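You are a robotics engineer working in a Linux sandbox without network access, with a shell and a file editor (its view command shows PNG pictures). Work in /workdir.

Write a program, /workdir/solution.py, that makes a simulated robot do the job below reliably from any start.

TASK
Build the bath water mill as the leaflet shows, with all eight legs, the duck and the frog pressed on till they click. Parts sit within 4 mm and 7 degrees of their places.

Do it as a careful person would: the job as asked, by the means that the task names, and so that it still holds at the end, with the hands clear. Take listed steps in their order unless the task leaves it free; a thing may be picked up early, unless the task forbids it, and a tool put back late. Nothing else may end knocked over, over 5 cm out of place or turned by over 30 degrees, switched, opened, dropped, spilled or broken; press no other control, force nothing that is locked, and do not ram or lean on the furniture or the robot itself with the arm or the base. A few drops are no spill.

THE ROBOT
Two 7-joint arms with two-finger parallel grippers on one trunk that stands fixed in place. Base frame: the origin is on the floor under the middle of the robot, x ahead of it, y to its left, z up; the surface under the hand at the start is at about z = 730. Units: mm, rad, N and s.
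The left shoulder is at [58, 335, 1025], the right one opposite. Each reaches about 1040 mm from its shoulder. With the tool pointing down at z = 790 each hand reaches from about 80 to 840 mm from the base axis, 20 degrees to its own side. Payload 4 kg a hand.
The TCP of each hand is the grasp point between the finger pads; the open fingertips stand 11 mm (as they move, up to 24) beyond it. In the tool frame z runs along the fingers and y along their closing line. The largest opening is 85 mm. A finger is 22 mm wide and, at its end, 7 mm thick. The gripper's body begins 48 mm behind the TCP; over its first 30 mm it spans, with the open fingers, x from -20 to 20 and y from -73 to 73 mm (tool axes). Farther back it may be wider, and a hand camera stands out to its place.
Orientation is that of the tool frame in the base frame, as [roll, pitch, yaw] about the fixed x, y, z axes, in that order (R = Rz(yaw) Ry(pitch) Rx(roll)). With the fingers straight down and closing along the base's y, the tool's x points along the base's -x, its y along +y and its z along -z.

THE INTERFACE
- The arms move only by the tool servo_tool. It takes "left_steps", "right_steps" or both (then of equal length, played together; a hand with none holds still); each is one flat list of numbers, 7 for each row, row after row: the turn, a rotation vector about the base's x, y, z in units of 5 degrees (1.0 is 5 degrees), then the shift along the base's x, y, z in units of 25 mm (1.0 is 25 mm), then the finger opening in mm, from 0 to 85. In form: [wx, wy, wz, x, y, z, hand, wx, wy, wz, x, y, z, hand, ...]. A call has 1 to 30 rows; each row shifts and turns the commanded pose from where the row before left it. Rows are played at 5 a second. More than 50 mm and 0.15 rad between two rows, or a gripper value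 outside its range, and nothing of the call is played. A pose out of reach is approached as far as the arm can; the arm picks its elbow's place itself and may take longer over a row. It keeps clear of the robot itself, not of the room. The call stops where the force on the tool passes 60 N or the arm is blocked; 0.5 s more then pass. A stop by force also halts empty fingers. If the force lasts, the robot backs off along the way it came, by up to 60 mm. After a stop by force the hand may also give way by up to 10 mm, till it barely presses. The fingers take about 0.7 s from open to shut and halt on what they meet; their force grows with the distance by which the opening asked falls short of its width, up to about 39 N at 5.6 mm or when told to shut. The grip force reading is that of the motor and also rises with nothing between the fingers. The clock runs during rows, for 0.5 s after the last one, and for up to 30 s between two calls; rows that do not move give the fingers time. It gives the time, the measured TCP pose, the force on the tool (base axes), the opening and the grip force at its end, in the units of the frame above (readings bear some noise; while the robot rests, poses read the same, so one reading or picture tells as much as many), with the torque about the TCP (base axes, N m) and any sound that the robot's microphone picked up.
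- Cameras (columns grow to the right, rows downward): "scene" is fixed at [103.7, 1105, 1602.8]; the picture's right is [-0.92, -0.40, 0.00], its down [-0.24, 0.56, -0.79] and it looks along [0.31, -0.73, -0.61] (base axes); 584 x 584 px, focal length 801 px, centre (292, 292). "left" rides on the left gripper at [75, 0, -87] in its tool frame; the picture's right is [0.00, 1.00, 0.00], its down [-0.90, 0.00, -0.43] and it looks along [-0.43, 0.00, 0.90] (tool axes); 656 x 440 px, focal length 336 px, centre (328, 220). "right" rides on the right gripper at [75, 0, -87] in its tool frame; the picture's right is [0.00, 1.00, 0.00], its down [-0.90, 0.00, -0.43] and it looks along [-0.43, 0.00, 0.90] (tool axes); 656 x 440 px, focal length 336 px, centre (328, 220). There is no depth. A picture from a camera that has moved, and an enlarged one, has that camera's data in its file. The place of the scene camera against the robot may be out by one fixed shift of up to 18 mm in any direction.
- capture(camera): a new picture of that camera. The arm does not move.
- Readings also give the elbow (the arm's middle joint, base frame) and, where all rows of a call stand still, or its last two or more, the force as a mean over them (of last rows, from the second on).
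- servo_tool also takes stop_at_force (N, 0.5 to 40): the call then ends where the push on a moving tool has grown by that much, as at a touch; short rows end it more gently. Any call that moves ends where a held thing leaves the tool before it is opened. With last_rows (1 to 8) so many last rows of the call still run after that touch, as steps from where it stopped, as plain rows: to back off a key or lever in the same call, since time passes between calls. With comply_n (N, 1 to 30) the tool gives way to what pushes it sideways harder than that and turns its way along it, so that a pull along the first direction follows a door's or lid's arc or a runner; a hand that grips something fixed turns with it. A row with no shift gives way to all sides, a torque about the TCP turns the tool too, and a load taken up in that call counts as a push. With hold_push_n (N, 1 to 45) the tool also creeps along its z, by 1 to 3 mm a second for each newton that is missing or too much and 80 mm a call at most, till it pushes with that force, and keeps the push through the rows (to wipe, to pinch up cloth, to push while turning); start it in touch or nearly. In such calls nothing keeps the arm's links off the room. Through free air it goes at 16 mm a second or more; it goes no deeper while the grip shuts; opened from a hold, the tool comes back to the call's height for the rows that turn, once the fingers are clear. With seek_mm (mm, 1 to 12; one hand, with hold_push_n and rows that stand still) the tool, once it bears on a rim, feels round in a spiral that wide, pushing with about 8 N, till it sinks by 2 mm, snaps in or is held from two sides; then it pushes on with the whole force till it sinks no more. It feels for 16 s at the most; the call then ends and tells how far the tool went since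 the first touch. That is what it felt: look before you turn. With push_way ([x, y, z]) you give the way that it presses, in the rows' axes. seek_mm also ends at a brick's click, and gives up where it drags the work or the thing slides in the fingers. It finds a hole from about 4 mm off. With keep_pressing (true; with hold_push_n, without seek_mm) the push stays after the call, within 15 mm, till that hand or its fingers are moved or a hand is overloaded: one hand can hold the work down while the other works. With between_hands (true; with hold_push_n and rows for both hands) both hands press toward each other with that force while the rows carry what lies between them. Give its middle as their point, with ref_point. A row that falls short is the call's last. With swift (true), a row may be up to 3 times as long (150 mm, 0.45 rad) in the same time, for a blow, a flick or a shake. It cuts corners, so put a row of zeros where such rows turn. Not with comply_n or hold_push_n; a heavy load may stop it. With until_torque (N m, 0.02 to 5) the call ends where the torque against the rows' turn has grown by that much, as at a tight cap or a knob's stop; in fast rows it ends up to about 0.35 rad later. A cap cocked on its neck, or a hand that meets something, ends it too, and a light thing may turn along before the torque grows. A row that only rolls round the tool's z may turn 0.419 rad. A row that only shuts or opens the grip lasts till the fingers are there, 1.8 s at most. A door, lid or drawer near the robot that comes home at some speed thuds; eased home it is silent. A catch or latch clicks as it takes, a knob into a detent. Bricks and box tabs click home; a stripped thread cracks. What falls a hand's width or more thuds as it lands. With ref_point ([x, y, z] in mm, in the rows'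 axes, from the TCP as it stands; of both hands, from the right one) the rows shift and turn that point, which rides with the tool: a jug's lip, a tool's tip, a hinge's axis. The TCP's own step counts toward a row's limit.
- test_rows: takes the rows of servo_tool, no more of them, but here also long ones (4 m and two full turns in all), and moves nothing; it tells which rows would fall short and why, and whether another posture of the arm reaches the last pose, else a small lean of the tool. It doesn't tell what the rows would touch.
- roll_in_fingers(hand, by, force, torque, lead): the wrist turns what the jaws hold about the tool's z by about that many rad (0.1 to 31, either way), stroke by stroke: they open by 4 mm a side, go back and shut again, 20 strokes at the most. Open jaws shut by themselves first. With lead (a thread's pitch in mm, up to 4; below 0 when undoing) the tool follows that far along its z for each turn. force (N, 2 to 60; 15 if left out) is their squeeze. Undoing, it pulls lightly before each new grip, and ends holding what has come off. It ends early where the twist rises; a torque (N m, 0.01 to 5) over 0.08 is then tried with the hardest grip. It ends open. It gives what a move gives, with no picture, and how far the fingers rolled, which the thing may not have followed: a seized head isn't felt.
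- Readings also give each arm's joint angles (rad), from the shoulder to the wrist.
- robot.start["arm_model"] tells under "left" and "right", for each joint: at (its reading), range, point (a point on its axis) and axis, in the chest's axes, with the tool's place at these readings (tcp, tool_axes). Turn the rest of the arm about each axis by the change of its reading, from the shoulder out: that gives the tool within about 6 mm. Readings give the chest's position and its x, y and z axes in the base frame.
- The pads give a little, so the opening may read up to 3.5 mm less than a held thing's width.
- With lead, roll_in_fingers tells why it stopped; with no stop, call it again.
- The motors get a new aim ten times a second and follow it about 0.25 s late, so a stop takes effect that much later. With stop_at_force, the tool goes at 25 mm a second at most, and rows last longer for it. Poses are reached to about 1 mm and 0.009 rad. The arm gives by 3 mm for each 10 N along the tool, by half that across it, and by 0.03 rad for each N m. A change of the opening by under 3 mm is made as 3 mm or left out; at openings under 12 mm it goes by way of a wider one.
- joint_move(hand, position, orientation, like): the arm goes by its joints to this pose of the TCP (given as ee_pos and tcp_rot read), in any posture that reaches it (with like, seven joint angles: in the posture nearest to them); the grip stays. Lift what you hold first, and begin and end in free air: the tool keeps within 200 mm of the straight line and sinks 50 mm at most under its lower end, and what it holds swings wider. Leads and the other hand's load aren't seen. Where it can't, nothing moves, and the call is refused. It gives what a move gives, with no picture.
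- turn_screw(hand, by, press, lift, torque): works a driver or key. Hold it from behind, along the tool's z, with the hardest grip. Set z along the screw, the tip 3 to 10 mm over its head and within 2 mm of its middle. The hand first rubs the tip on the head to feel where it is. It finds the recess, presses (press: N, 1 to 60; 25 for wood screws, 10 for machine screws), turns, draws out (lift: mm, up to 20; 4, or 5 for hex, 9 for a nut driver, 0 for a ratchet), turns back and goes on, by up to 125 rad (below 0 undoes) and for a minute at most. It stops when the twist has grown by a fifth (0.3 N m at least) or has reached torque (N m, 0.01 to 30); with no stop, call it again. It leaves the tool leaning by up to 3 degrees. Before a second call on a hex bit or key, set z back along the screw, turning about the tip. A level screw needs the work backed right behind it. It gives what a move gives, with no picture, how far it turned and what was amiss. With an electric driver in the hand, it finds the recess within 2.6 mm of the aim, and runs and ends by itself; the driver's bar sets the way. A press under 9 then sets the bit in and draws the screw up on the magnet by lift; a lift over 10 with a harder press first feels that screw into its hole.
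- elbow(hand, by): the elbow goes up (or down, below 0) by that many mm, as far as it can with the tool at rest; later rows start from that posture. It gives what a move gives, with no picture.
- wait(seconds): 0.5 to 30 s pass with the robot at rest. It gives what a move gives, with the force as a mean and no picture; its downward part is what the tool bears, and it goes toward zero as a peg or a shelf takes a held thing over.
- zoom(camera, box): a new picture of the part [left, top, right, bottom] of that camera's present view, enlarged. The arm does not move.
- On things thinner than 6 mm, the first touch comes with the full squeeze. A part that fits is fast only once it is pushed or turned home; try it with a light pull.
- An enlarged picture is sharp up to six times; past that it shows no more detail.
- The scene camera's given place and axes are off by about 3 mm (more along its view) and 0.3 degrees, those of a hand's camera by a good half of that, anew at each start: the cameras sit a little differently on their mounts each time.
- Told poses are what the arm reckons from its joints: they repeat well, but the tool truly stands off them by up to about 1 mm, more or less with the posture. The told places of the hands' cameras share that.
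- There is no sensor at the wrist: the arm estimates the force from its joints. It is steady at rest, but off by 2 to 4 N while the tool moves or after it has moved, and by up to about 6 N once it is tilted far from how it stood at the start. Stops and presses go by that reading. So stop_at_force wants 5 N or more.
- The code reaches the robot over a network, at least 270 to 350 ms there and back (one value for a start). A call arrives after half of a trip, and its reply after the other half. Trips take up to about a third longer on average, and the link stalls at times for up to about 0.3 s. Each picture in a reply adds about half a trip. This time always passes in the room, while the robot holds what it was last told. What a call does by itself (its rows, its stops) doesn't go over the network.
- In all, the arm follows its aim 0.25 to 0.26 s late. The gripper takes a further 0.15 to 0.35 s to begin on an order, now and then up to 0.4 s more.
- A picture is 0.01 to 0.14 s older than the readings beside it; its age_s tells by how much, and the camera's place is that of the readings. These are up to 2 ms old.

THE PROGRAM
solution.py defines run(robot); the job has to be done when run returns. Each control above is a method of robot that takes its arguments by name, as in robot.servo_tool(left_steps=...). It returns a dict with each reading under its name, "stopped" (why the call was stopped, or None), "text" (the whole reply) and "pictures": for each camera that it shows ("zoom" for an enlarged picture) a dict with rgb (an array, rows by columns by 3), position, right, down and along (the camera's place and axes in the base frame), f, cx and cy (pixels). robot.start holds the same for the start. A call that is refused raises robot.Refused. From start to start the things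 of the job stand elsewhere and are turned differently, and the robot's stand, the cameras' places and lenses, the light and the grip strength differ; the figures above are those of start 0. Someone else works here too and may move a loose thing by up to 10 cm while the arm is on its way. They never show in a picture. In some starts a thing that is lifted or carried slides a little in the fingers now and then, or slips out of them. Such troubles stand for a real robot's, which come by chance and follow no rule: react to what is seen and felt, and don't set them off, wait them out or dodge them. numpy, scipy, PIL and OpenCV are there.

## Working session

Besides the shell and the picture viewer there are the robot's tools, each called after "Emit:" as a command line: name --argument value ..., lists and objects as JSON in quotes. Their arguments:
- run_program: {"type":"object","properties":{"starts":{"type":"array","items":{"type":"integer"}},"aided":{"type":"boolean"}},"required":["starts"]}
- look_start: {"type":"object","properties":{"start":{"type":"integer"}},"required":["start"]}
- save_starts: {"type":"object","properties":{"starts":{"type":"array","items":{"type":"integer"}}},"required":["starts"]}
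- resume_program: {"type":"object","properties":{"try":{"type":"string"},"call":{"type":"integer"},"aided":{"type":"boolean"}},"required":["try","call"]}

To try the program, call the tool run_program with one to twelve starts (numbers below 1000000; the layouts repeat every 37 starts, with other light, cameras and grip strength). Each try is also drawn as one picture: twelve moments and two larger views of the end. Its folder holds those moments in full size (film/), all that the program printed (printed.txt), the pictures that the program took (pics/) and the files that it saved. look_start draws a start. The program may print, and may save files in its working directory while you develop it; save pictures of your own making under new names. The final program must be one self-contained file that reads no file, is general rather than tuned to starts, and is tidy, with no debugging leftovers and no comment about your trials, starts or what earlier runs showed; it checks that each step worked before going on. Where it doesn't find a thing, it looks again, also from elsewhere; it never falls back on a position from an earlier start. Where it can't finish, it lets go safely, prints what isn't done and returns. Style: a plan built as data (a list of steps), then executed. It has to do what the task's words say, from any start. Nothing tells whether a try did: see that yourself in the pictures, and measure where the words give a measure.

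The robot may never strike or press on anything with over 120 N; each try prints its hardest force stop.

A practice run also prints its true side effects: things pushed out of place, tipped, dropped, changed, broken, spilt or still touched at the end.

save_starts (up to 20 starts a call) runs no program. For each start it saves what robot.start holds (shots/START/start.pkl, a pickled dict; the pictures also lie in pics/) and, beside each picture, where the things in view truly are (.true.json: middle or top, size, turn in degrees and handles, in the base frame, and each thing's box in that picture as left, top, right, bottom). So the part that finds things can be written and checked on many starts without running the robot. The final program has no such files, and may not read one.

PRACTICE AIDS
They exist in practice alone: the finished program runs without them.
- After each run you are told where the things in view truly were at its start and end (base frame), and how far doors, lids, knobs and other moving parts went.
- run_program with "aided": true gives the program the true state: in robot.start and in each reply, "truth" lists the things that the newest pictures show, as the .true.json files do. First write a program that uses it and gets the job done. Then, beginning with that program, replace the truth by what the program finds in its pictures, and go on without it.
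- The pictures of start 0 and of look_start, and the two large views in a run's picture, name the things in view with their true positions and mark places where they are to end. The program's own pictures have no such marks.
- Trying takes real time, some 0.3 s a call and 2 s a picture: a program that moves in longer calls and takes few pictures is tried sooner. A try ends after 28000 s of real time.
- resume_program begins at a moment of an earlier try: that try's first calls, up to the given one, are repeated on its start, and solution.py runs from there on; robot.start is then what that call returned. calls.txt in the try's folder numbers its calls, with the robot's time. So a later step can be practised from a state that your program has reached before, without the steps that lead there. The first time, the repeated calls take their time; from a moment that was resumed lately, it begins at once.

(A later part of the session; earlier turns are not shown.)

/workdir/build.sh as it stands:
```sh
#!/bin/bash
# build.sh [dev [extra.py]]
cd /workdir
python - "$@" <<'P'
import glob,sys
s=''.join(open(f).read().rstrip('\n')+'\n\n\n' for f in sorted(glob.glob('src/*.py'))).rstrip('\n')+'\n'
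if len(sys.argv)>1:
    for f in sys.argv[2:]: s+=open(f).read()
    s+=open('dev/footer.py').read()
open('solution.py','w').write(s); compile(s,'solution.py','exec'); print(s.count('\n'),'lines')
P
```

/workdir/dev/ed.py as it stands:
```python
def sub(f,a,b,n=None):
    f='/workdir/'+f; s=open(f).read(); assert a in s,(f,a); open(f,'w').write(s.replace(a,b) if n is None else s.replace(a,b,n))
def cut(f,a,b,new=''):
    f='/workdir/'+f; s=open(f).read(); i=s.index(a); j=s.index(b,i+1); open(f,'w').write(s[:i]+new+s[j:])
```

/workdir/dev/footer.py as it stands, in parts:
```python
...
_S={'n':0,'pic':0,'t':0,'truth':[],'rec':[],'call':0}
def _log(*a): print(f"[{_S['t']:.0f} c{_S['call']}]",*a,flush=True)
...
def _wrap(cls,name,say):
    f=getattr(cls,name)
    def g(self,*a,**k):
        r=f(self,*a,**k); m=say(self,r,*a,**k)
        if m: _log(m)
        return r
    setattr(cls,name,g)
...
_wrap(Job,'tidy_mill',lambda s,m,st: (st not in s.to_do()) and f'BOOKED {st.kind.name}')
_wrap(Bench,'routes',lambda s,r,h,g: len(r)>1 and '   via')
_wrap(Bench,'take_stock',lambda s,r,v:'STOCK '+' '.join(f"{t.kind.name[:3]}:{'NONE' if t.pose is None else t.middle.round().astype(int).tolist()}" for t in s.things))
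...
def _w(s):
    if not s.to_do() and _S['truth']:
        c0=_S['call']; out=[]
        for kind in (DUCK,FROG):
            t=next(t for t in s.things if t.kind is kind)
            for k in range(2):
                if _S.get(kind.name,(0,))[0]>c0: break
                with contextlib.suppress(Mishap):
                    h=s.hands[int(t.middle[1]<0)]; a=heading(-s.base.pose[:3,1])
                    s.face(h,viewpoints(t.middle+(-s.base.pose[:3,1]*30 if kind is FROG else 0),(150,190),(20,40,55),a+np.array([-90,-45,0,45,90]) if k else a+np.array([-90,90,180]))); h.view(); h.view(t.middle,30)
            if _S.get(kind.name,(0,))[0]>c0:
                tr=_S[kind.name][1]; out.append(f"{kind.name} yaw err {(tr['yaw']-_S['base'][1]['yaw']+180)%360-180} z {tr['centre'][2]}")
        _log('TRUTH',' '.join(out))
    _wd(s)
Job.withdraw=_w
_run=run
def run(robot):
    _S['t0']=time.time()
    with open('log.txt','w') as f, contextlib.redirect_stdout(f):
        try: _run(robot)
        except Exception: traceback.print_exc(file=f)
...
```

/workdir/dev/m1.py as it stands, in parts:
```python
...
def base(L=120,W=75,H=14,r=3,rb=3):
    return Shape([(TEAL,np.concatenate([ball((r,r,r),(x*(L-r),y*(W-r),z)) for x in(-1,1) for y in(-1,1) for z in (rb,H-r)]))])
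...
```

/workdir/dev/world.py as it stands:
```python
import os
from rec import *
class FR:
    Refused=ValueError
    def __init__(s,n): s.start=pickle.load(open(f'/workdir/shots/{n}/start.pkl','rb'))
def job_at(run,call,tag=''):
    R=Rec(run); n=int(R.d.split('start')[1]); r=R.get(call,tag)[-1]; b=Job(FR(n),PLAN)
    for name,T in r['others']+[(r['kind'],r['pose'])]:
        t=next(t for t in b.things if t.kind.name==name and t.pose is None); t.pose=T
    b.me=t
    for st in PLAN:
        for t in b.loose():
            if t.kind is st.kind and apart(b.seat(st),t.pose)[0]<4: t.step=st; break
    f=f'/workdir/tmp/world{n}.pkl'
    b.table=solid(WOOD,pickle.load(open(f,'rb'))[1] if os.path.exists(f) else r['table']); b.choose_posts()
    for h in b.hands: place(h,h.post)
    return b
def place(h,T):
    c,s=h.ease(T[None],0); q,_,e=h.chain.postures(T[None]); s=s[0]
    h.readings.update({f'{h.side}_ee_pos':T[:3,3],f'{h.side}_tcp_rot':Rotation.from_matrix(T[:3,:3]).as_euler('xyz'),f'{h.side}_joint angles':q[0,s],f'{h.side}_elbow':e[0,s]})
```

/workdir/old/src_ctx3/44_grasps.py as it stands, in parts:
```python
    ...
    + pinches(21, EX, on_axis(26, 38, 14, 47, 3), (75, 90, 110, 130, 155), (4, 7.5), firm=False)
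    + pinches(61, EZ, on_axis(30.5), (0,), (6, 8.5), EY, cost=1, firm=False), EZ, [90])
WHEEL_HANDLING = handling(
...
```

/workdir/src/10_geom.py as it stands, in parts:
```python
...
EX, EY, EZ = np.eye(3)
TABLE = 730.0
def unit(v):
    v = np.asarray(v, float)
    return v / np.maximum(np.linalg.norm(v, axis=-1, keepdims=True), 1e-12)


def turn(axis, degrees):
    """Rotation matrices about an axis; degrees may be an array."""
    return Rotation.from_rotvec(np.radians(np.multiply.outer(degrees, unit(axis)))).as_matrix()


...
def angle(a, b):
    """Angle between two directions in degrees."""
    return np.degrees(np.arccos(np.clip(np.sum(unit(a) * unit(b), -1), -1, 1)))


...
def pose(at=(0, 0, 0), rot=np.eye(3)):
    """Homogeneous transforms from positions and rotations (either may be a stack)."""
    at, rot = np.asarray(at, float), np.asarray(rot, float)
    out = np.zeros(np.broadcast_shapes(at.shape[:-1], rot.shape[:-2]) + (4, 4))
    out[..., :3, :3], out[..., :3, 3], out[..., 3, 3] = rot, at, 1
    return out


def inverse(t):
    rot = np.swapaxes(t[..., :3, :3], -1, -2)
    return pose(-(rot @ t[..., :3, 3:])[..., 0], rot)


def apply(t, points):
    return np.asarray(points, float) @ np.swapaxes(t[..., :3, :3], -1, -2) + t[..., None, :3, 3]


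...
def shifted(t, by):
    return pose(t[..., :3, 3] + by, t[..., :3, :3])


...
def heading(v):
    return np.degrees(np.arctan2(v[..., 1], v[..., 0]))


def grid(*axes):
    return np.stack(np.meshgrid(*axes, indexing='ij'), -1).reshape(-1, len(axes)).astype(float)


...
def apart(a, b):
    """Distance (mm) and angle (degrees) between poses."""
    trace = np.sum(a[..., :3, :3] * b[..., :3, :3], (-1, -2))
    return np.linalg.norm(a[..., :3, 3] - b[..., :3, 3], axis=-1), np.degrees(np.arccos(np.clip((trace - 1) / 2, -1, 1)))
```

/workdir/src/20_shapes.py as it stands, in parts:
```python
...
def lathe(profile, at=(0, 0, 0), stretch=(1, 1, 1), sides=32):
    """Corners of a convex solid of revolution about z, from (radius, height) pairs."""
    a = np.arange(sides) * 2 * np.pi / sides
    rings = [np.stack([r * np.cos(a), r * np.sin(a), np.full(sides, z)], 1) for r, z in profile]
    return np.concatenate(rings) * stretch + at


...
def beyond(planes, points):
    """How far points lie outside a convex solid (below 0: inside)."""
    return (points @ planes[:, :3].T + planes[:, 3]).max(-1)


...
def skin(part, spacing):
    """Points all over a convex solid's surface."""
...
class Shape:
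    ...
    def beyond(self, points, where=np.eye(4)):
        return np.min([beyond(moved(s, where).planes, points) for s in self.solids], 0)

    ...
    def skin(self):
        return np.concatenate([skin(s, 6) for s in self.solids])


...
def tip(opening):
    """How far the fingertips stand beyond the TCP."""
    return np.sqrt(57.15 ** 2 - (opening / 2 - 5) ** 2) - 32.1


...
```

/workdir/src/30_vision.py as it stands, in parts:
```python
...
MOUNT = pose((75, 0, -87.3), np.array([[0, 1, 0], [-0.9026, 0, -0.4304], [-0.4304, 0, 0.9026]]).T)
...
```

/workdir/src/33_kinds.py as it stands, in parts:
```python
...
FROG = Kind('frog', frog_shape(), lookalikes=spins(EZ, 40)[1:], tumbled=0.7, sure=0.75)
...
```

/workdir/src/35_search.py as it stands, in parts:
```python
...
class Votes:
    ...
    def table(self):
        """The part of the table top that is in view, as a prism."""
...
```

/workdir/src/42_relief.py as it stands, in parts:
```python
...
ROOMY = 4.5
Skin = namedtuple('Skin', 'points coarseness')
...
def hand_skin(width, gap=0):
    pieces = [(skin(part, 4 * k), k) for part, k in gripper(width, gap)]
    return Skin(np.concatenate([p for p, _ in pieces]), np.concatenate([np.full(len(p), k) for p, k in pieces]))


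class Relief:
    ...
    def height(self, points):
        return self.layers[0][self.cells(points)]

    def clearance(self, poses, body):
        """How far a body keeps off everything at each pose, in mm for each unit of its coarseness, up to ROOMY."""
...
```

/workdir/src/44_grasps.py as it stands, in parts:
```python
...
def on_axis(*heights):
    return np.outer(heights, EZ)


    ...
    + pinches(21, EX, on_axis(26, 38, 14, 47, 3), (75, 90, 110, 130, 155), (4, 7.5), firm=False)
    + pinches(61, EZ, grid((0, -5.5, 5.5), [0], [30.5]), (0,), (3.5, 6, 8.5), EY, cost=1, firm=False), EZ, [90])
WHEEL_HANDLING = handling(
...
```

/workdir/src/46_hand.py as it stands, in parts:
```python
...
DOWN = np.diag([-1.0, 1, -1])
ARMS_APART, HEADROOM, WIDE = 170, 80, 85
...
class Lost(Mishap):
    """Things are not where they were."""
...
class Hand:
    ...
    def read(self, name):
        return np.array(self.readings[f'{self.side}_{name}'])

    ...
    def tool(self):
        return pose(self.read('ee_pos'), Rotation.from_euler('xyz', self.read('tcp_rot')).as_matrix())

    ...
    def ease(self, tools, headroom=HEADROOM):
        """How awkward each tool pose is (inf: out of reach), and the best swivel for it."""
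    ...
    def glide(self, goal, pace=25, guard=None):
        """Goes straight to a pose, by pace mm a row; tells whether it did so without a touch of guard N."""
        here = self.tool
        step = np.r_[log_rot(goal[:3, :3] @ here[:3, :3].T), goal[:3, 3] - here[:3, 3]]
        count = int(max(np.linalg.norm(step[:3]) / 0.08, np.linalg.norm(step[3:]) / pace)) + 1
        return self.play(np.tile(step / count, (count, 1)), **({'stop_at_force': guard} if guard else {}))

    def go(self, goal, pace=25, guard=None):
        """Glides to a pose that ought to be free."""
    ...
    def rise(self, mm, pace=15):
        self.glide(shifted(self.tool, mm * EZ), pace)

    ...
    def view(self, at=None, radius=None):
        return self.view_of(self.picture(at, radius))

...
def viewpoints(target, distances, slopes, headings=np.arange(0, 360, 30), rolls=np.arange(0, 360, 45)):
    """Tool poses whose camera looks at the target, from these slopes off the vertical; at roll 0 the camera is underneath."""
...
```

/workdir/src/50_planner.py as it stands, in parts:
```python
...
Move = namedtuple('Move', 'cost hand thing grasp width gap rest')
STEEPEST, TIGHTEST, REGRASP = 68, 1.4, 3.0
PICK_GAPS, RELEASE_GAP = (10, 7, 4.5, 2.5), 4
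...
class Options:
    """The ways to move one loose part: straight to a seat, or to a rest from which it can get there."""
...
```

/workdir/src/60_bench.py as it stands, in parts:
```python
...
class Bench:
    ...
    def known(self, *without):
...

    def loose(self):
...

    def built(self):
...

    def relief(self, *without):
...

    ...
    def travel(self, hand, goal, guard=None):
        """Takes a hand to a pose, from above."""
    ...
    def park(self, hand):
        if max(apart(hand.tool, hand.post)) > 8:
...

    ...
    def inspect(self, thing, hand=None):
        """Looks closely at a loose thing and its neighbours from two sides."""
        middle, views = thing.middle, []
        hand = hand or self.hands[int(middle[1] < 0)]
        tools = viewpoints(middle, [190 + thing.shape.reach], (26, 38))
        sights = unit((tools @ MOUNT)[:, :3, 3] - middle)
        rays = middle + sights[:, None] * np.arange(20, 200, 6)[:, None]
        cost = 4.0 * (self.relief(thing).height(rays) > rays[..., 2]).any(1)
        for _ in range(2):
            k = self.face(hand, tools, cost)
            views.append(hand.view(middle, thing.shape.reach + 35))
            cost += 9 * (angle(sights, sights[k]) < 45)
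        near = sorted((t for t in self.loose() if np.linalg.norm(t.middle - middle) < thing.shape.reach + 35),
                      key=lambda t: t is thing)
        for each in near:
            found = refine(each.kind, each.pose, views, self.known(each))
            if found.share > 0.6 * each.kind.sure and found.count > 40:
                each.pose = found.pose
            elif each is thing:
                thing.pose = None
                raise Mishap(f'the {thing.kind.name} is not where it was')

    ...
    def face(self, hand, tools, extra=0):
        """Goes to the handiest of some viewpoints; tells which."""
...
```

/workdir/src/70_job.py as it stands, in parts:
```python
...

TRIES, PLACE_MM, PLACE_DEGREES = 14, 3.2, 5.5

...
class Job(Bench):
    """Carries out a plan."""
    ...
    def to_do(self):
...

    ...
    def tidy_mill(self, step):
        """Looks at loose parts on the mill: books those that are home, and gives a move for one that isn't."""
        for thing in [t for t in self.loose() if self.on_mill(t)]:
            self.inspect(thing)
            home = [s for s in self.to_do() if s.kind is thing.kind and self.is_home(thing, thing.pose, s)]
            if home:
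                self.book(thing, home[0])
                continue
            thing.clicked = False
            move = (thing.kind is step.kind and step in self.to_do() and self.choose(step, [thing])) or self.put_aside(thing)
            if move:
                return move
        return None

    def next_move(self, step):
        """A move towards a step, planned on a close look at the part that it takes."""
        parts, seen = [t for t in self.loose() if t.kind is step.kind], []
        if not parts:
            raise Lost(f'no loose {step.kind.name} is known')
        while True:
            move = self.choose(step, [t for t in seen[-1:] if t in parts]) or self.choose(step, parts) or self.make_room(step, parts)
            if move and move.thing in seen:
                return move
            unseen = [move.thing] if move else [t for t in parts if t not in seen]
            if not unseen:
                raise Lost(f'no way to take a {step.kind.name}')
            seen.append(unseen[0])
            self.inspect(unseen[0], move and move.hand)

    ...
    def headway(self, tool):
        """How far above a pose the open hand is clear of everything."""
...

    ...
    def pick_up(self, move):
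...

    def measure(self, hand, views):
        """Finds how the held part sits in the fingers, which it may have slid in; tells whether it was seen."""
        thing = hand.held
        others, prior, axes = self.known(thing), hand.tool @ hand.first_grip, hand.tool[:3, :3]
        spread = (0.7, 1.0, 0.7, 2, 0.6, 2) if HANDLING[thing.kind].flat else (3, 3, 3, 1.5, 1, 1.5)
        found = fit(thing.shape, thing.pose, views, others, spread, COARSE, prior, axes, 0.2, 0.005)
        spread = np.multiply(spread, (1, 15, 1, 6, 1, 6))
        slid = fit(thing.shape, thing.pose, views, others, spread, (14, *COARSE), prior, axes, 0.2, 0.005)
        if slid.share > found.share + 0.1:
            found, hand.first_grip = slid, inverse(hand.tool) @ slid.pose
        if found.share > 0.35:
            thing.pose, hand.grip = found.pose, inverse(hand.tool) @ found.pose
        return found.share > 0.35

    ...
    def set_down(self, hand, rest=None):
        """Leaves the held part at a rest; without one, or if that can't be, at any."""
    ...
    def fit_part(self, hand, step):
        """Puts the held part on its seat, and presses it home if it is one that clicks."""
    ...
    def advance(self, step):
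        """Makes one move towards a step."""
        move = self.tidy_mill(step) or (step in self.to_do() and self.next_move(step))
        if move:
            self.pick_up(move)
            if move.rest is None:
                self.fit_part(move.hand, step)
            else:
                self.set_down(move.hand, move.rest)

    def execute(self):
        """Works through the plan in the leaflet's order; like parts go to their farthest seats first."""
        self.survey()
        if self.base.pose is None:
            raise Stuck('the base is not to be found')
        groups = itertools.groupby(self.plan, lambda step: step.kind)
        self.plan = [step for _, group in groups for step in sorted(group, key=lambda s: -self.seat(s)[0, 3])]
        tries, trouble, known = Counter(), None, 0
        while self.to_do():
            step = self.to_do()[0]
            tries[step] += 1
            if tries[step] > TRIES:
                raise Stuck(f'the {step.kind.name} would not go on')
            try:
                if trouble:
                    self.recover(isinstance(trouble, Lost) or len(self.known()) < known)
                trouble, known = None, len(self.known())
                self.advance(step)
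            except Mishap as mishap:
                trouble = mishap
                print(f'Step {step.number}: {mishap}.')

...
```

View /workdir/tmp/a.png

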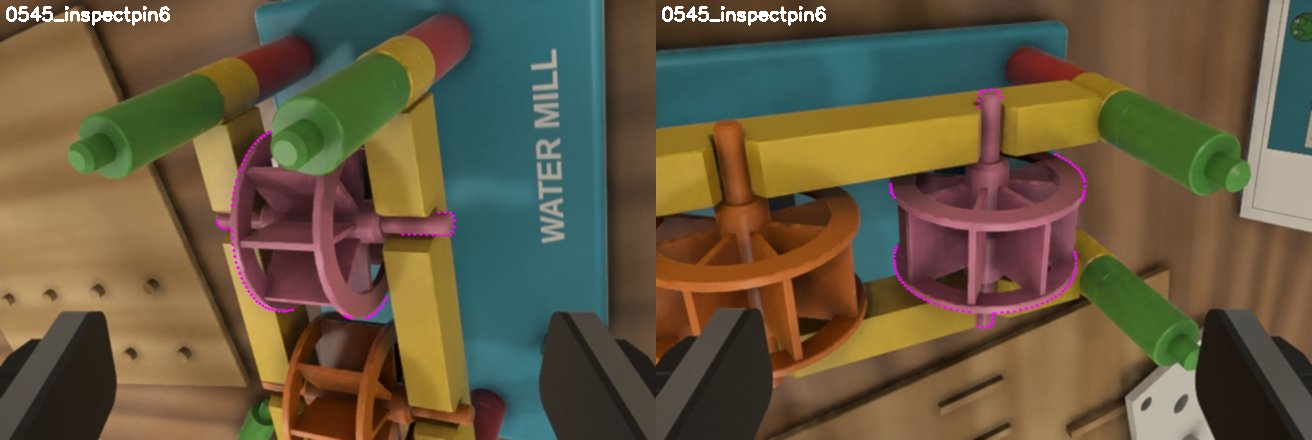

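```bash
cd /workdir && cp -r src old/src_ctx4 && python - <<'E'
import sys; sys.path.insert(0,'dev')
from ed import *
s=open('src/50_planner.py').read().rstrip('\n')+'''


def best_push(hands, relief, without, table, thing):
    """The best push with the shut fingertips that brings a part into the open, or None; without lacks the part."""
    ways, middle, fingers = turn(EZ, np.arange(0, 360, 15)) @ EX, thing.middle, hand_skin(0)
    own, strokes = apply(thing.pose, thing.shape.skin), np.linspace(0, STROKE, 6)[1:, None, None] * ways
    core = Skin(0.6 * (own - middle) + middle, np.ones(len(own)))
    around = lathe([(thing.shape.reach * k + 20, 0) for k in (0.3, 0.8, 1.3)])
    crowding = np.minimum(without.height((middle + strokes[-1])[:, None] + around) - TABLE, 50).mean(1)
    free = np.min([without.clearance(pose(by), core) for by in strokes], 0) > 0
    free &= beyond(table.planes, middle + strokes[-1]) < -70
    azimuth, tilt, spin = grid(np.arange(0, 360, 30), (0, 20, 40, 55), np.arange(0, 360, 90)).T
    rots = turn(EZ, azimuth) @ turn(EY, tilt) @ turn(EZ, spin) @ DOWN
    tools = pose(middle - tip(0) * rots[:, :, 2], rots)
    tools = shifted(tools, np.outer(own[:, 2].min() + 6 - apply(tools, fingers.points)[..., 2].min(1), EZ))
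    found = []
    for k in np.flatnonzero(free):
        starts = shifted(tools, -(np.max((middle - own) @ ways[k]) + RUN_UP + 9) * ways[k])
        room = np.min([relief.clearance(starts, fingers)]
                      + [without.clearance(shifted(starts, by), fingers) for by in strokes[:, k]], 0)
        cost = np.where(room >= TIGHTEST, ROOMY / np.maximum(room, TIGHTEST), np.inf) + crowding[k] / 3 + (tilt / 45) ** 2
        for hand in hands:
            total = cost + hand.ease(starts)[0] + hand.ease(shifted(starts, STROKE * ways[k]))[0]
            found.append(Push(total.min(), hand, thing, starts[total.argmin()], ways[k]))
    return min((push for push in found if np.isfinite(push.cost)), key=lambda push: push.cost, default=None)
'''
open('src/50_planner.py','w').write(s)
sub('src/50_planner.py',"STEEPEST, TIGHTEST","Push = namedtuple('Push', 'cost hand thing start way')\nRUN_UP, STROKE = 8, 60\nSTEEPEST, TIGHTEST")
sub('src/70_job.py',"TRIES, PLACE_MM, PLACE_DEGREES = 14, 3.2, 5.5","TRIES, PLACE_MM, PLACE_DEGREES = 14, 4.5, 6")
sub('src/70_job.py','''        """A move towards a step, planned on a close look at the part that it takes."""''','''        """A move towards a step, planned on a close look at the part that it takes; None if no part can be taken."""''')
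sub('src/70_job.py',"""                raise Lost(f'no way to take a {step.kind.name}')
            seen""","""                return None
            seen""")
sub('src/70_job.py',"""    def measure(self, hand, views):""",'''    def push_free(self, kind):
        """Pushes a part that the fingers cannot get round into the open."""
        pushes = [best_push(self.hands, self.relief(), self.relief(t), self.table, t) for t in self.loose() if t.kind is kind]
        if not any(pushes):
            raise Lost(f'no way to take a {kind.name}')
        _, hand, thing, start, way = min(filter(None, pushes), key=lambda push: push.cost)
        self.park(hand.other)
        hand.fingers(0)
        self.travel(hand, shifted(start, 30 * EZ), guard=10)
        hand.go(start, 3, guard=7)
        hand.shunned.append(start)
        hand.glide(shifted(start, STROKE * way), 3, guard=8)
        thing.pose = shifted(thing.pose, max((hand.tool[:3, 3] - start[:3, 3]) @ way - RUN_UP, 0) * way)
        hand.glide(shifted(hand.tool, -RUN_UP * way), 4, guard=8)
        hand.rise(self.headway(hand.tool))
        hand.fingers(WIDE)

    def measure(self, hand, views):''')
cut('src/70_job.py',"        move = self.tidy_mill(step) or (","    def execute",'''        move = self.tidy_mill(step)
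        if move is None and step not in self.to_do():
            return
        move = move or self.next_move(step)
        if move is None:
            self.push_free(step.kind)
            return
        self.pick_up(move)
        if move.rest is None:
            self.fit_part(move.hand, step)
        else:
            self.set_down(move.hand, move.rest)

''')
sub('src/60_bench.py',"""        tools = viewpoints(middle, [190 + thing.shape.reach], (26, 38))
        sights = unit((tools @ MOUNT)[:, :3, 3] - middle)
        rays = middle + sights[:, None] * np.arange(20, 200, 6)[:, None]
        cost = 4.0 * (self.relief(thing).height(rays) > rays[..., 2]).any(1)
""","""        tools = viewpoints(middle, thing.shape.reach + np.array([190, 280]), (26, 38))
        sights = (tools @ MOUNT)[:, :3, 3] - middle
        rays = middle + unit(sights)[:, None] * np.arange(20, 200, 6)[:, None]
        cost = 4 * (self.relief(thing).height(rays) > rays[..., 2]).any(1) + np.linalg.norm(sights, axis=1) / 40
""")
sub('src/60_bench.py',"cost += 9 * (angle(sights, sights[k]) < 45)","cost += np.interp(angle(sights, sights[k]), (0, 44, 45), (12, 3, 0))")
E
cat > dev/w4.py <<'E'
from world import *
import sys
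b=job_at('015_start14',577); t=b.me; st=b.to_do()[0]
def free():
    out=[]
    for k in range(4):
        c=Options(b.hands,b.relief(),t).picks.min()
        if np.isfinite(c): return out+[round(c,1)]
        t0=time.time(); p=best_push(b.hands,b.relief(),b.relief(t),b.table,t)
        if not p: return out+['NONE']
        out.append(f"{p.hand.side} {p.cost:.1f} way {heading(b.base.pose[:3,:3].T@p.way):.0f} tilt {angle(p.start[:3,2],-EZ):.0f} {time.time()-t0:.1f}s")
        t.pose=shifted(t.pose,(STROKE-RUN_UP)*p.way)
    return out+['STILL']
print(free())
rng=np.random.default_rng(1); res=[]
for k in range(int(sys.argv[1])):
    while True:
        xy=rng.uniform((-175,-130),(175,130)); R=turn(EZ,rng.uniform(0,360))@turn(EX,90)
        T=b.base.pose@pose(np.r_[xy,10.5]-R@t.shape.middle,R); T[2,3]=TABLE+10.5
        gap=b.base.shape.beyond(apply(T,t.shape.skin),b.base.pose).min()
        if 0.2<gap<10 and all(x.shape.beyond(apply(T,t.shape.skin),x.pose).min()>0 for x in b.known(t)): break
    t.pose=T; r=free()
    if len(r)>1 or isinstance(r[0],str): print(xy.round(),heading(R[:,2]).round(),gap.round(1),r)
E
cd dev; time python w4.py 200
```

```text
['left 3.7 way -180 tilt 40 1.7s', np.float64(1.3)]
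[149.  32.] -48.0 1.1 ['right 2.5 way 75 tilt 40 2.2s', np.float64(0.7)]
[-24. 101.] -149.0 6.8 ['left 3.5 way 15 tilt 40 1.2s', np.float64(0.8)]
[150.  43.] 68.0 8.8 ['right 2.4 way 75 tilt 40 2.0s', np.float64(0.3)]
[-111.  103.] -129.0 6.3 ['left 1.6 way -165 tilt 20 0.6s', np.float64(0.4)]
[142.   5.] 106.0 6.9 ['right 3.5 way 90 tilt 40 2.0s', 'left 3.0 way -75 tilt 40 2.2s', np.float64(0.8)]
[138. -27.] 108.0 2.5 ['right 4.7 way 90 tilt 40 1.9s', 'right 3.5 way 90 tilt 40 2.2s', np.float64(2.5)]
[-84.  94.] -27.0 1.4 ['left 2.9 way -180 tilt 20 0.8s', np.float64(1.0)]
[-136.   27.] 76.0 1.3 ['right 3.4 way 90 tilt 40 0.8s', np.float64(1.3)]
[139.   9.] 96.0 6.5 ['right 3.6 way 90 tilt 40 2.4s', 'left 3.3 way -75 tilt 40 2.3s', np.float64(1.9)]
[149.  -1.] -135.0 4.7 ['right 2.4 way 75 tilt 40 1.9s', np.float64(0.5)]
[142. -35.] 71.0 2.5 ['right 3.4 way 75 tilt 40 1.9s', np.float64(1.6)]
[142.  40.] -70.0 1.9 ['right 3.7 way 90 tilt 55 2.2s', np.float64(0.6)]
[156. -43.] 171.0 5.4 ['right 1.7 way 75 tilt 20 1.6s', np.float64(0.6)]
[ 27. -92.] 166.0 2.0 ['left 3.4 way 0 tilt 20 1.0s', 'right 2.4 way 0 tilt 20 0.6s', np.float64(0.0)]
[150.   8.] 47.0 1.3 ['right 2.4 way 75 tilt 40 1.7s', np.float64(0.5)]
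[79. 98.] 24.0 1.0 ['left 2.2 way 0 tilt 20 2.2s', 'left 1.5 way -45 tilt 20 2.1s', np.float64(1.1)]
real	1m22.509s
user	1m14.971s
sys	0m7.682s
```

```bash
cd /workdir && python - <<'E'
import sys; sys.path.insert(0,'dev')
from ed import *
sub('src/44_grasps.py',"grid((0, -5.5, 5.5), [0], [30.5]), (0,), (3.5, 6, 8.5)","on_axis(30.5), (0,), (6, 8.5)")
cut('dev/footer.py',"            for k in range(2):\n                if _S.get(kind.name","            if _S.get(kind.name,(0,))[0]>c0:\n                tr=",'''            h=s.hands[int(t.middle[1]<0)]
            tools=np.concatenate([viewpoints(t.middle+s.base.pose[:3,:3]@o,(170,220),(0,20,40,60),np.arange(0,360,45),np.arange(0,360,90)) for o in ([(0,-70,0),(-60,-60,0),(0,-110,0),(-90,-90,0),(-110,0,0)] if kind is FROG else [(0,0,60),(0,60,40),(0,-60,40),(0,100,0),(0,-100,0)])])
            def inview(P,m):
                L=apply(inverse(tools@MOUNT),P); return ((L[...,2]>10)&(np.abs(L[...,0])<m*.976*L[...,2])&(np.abs(L[...,1])<m*.655*L[...,2]))
            n=sum(inview(apply(x.pose,x.shape.skin[::7]),1.05).any(1)*1 for x in s.built() if x is not t)
            sight=unit((tools@MOUNT)[:,:3,3]-t.middle); rays=t.middle+sight[:,None]*np.arange(25,150,6)[:,None]
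            extra=np.maximum(n-11,0)*2.+99*~inview(t.middle[None],.8)[:,0]+20*(s.relief(t).height(rays)>rays[...,2]).any(1)
            for k in range(3):
                if _S.get(kind.name,(0,))[0]>c0: break
                with contextlib.suppress(Mishap):
                    j=s.face(h,tools,extra); h.view(); extra=extra+9*(apart(tools,tools[j])[1]<30); _log('truthlook',n[j],extra[j],len(_S['truth']))
''')
sub('dev/footer.py',"_wrap(Bench,'routes'","""_pf=Job.push_free
def _q(s,k):
    _log('MOVE push',k.name); _pf(s,k); _log('   pushed',[t.middle for t in s.loose() if t.kind is k])
Job.push_free=_q
_wrap(Bench,'routes'""")
E
./build.sh dev; nproc
```

```text
1972 lines
2
```

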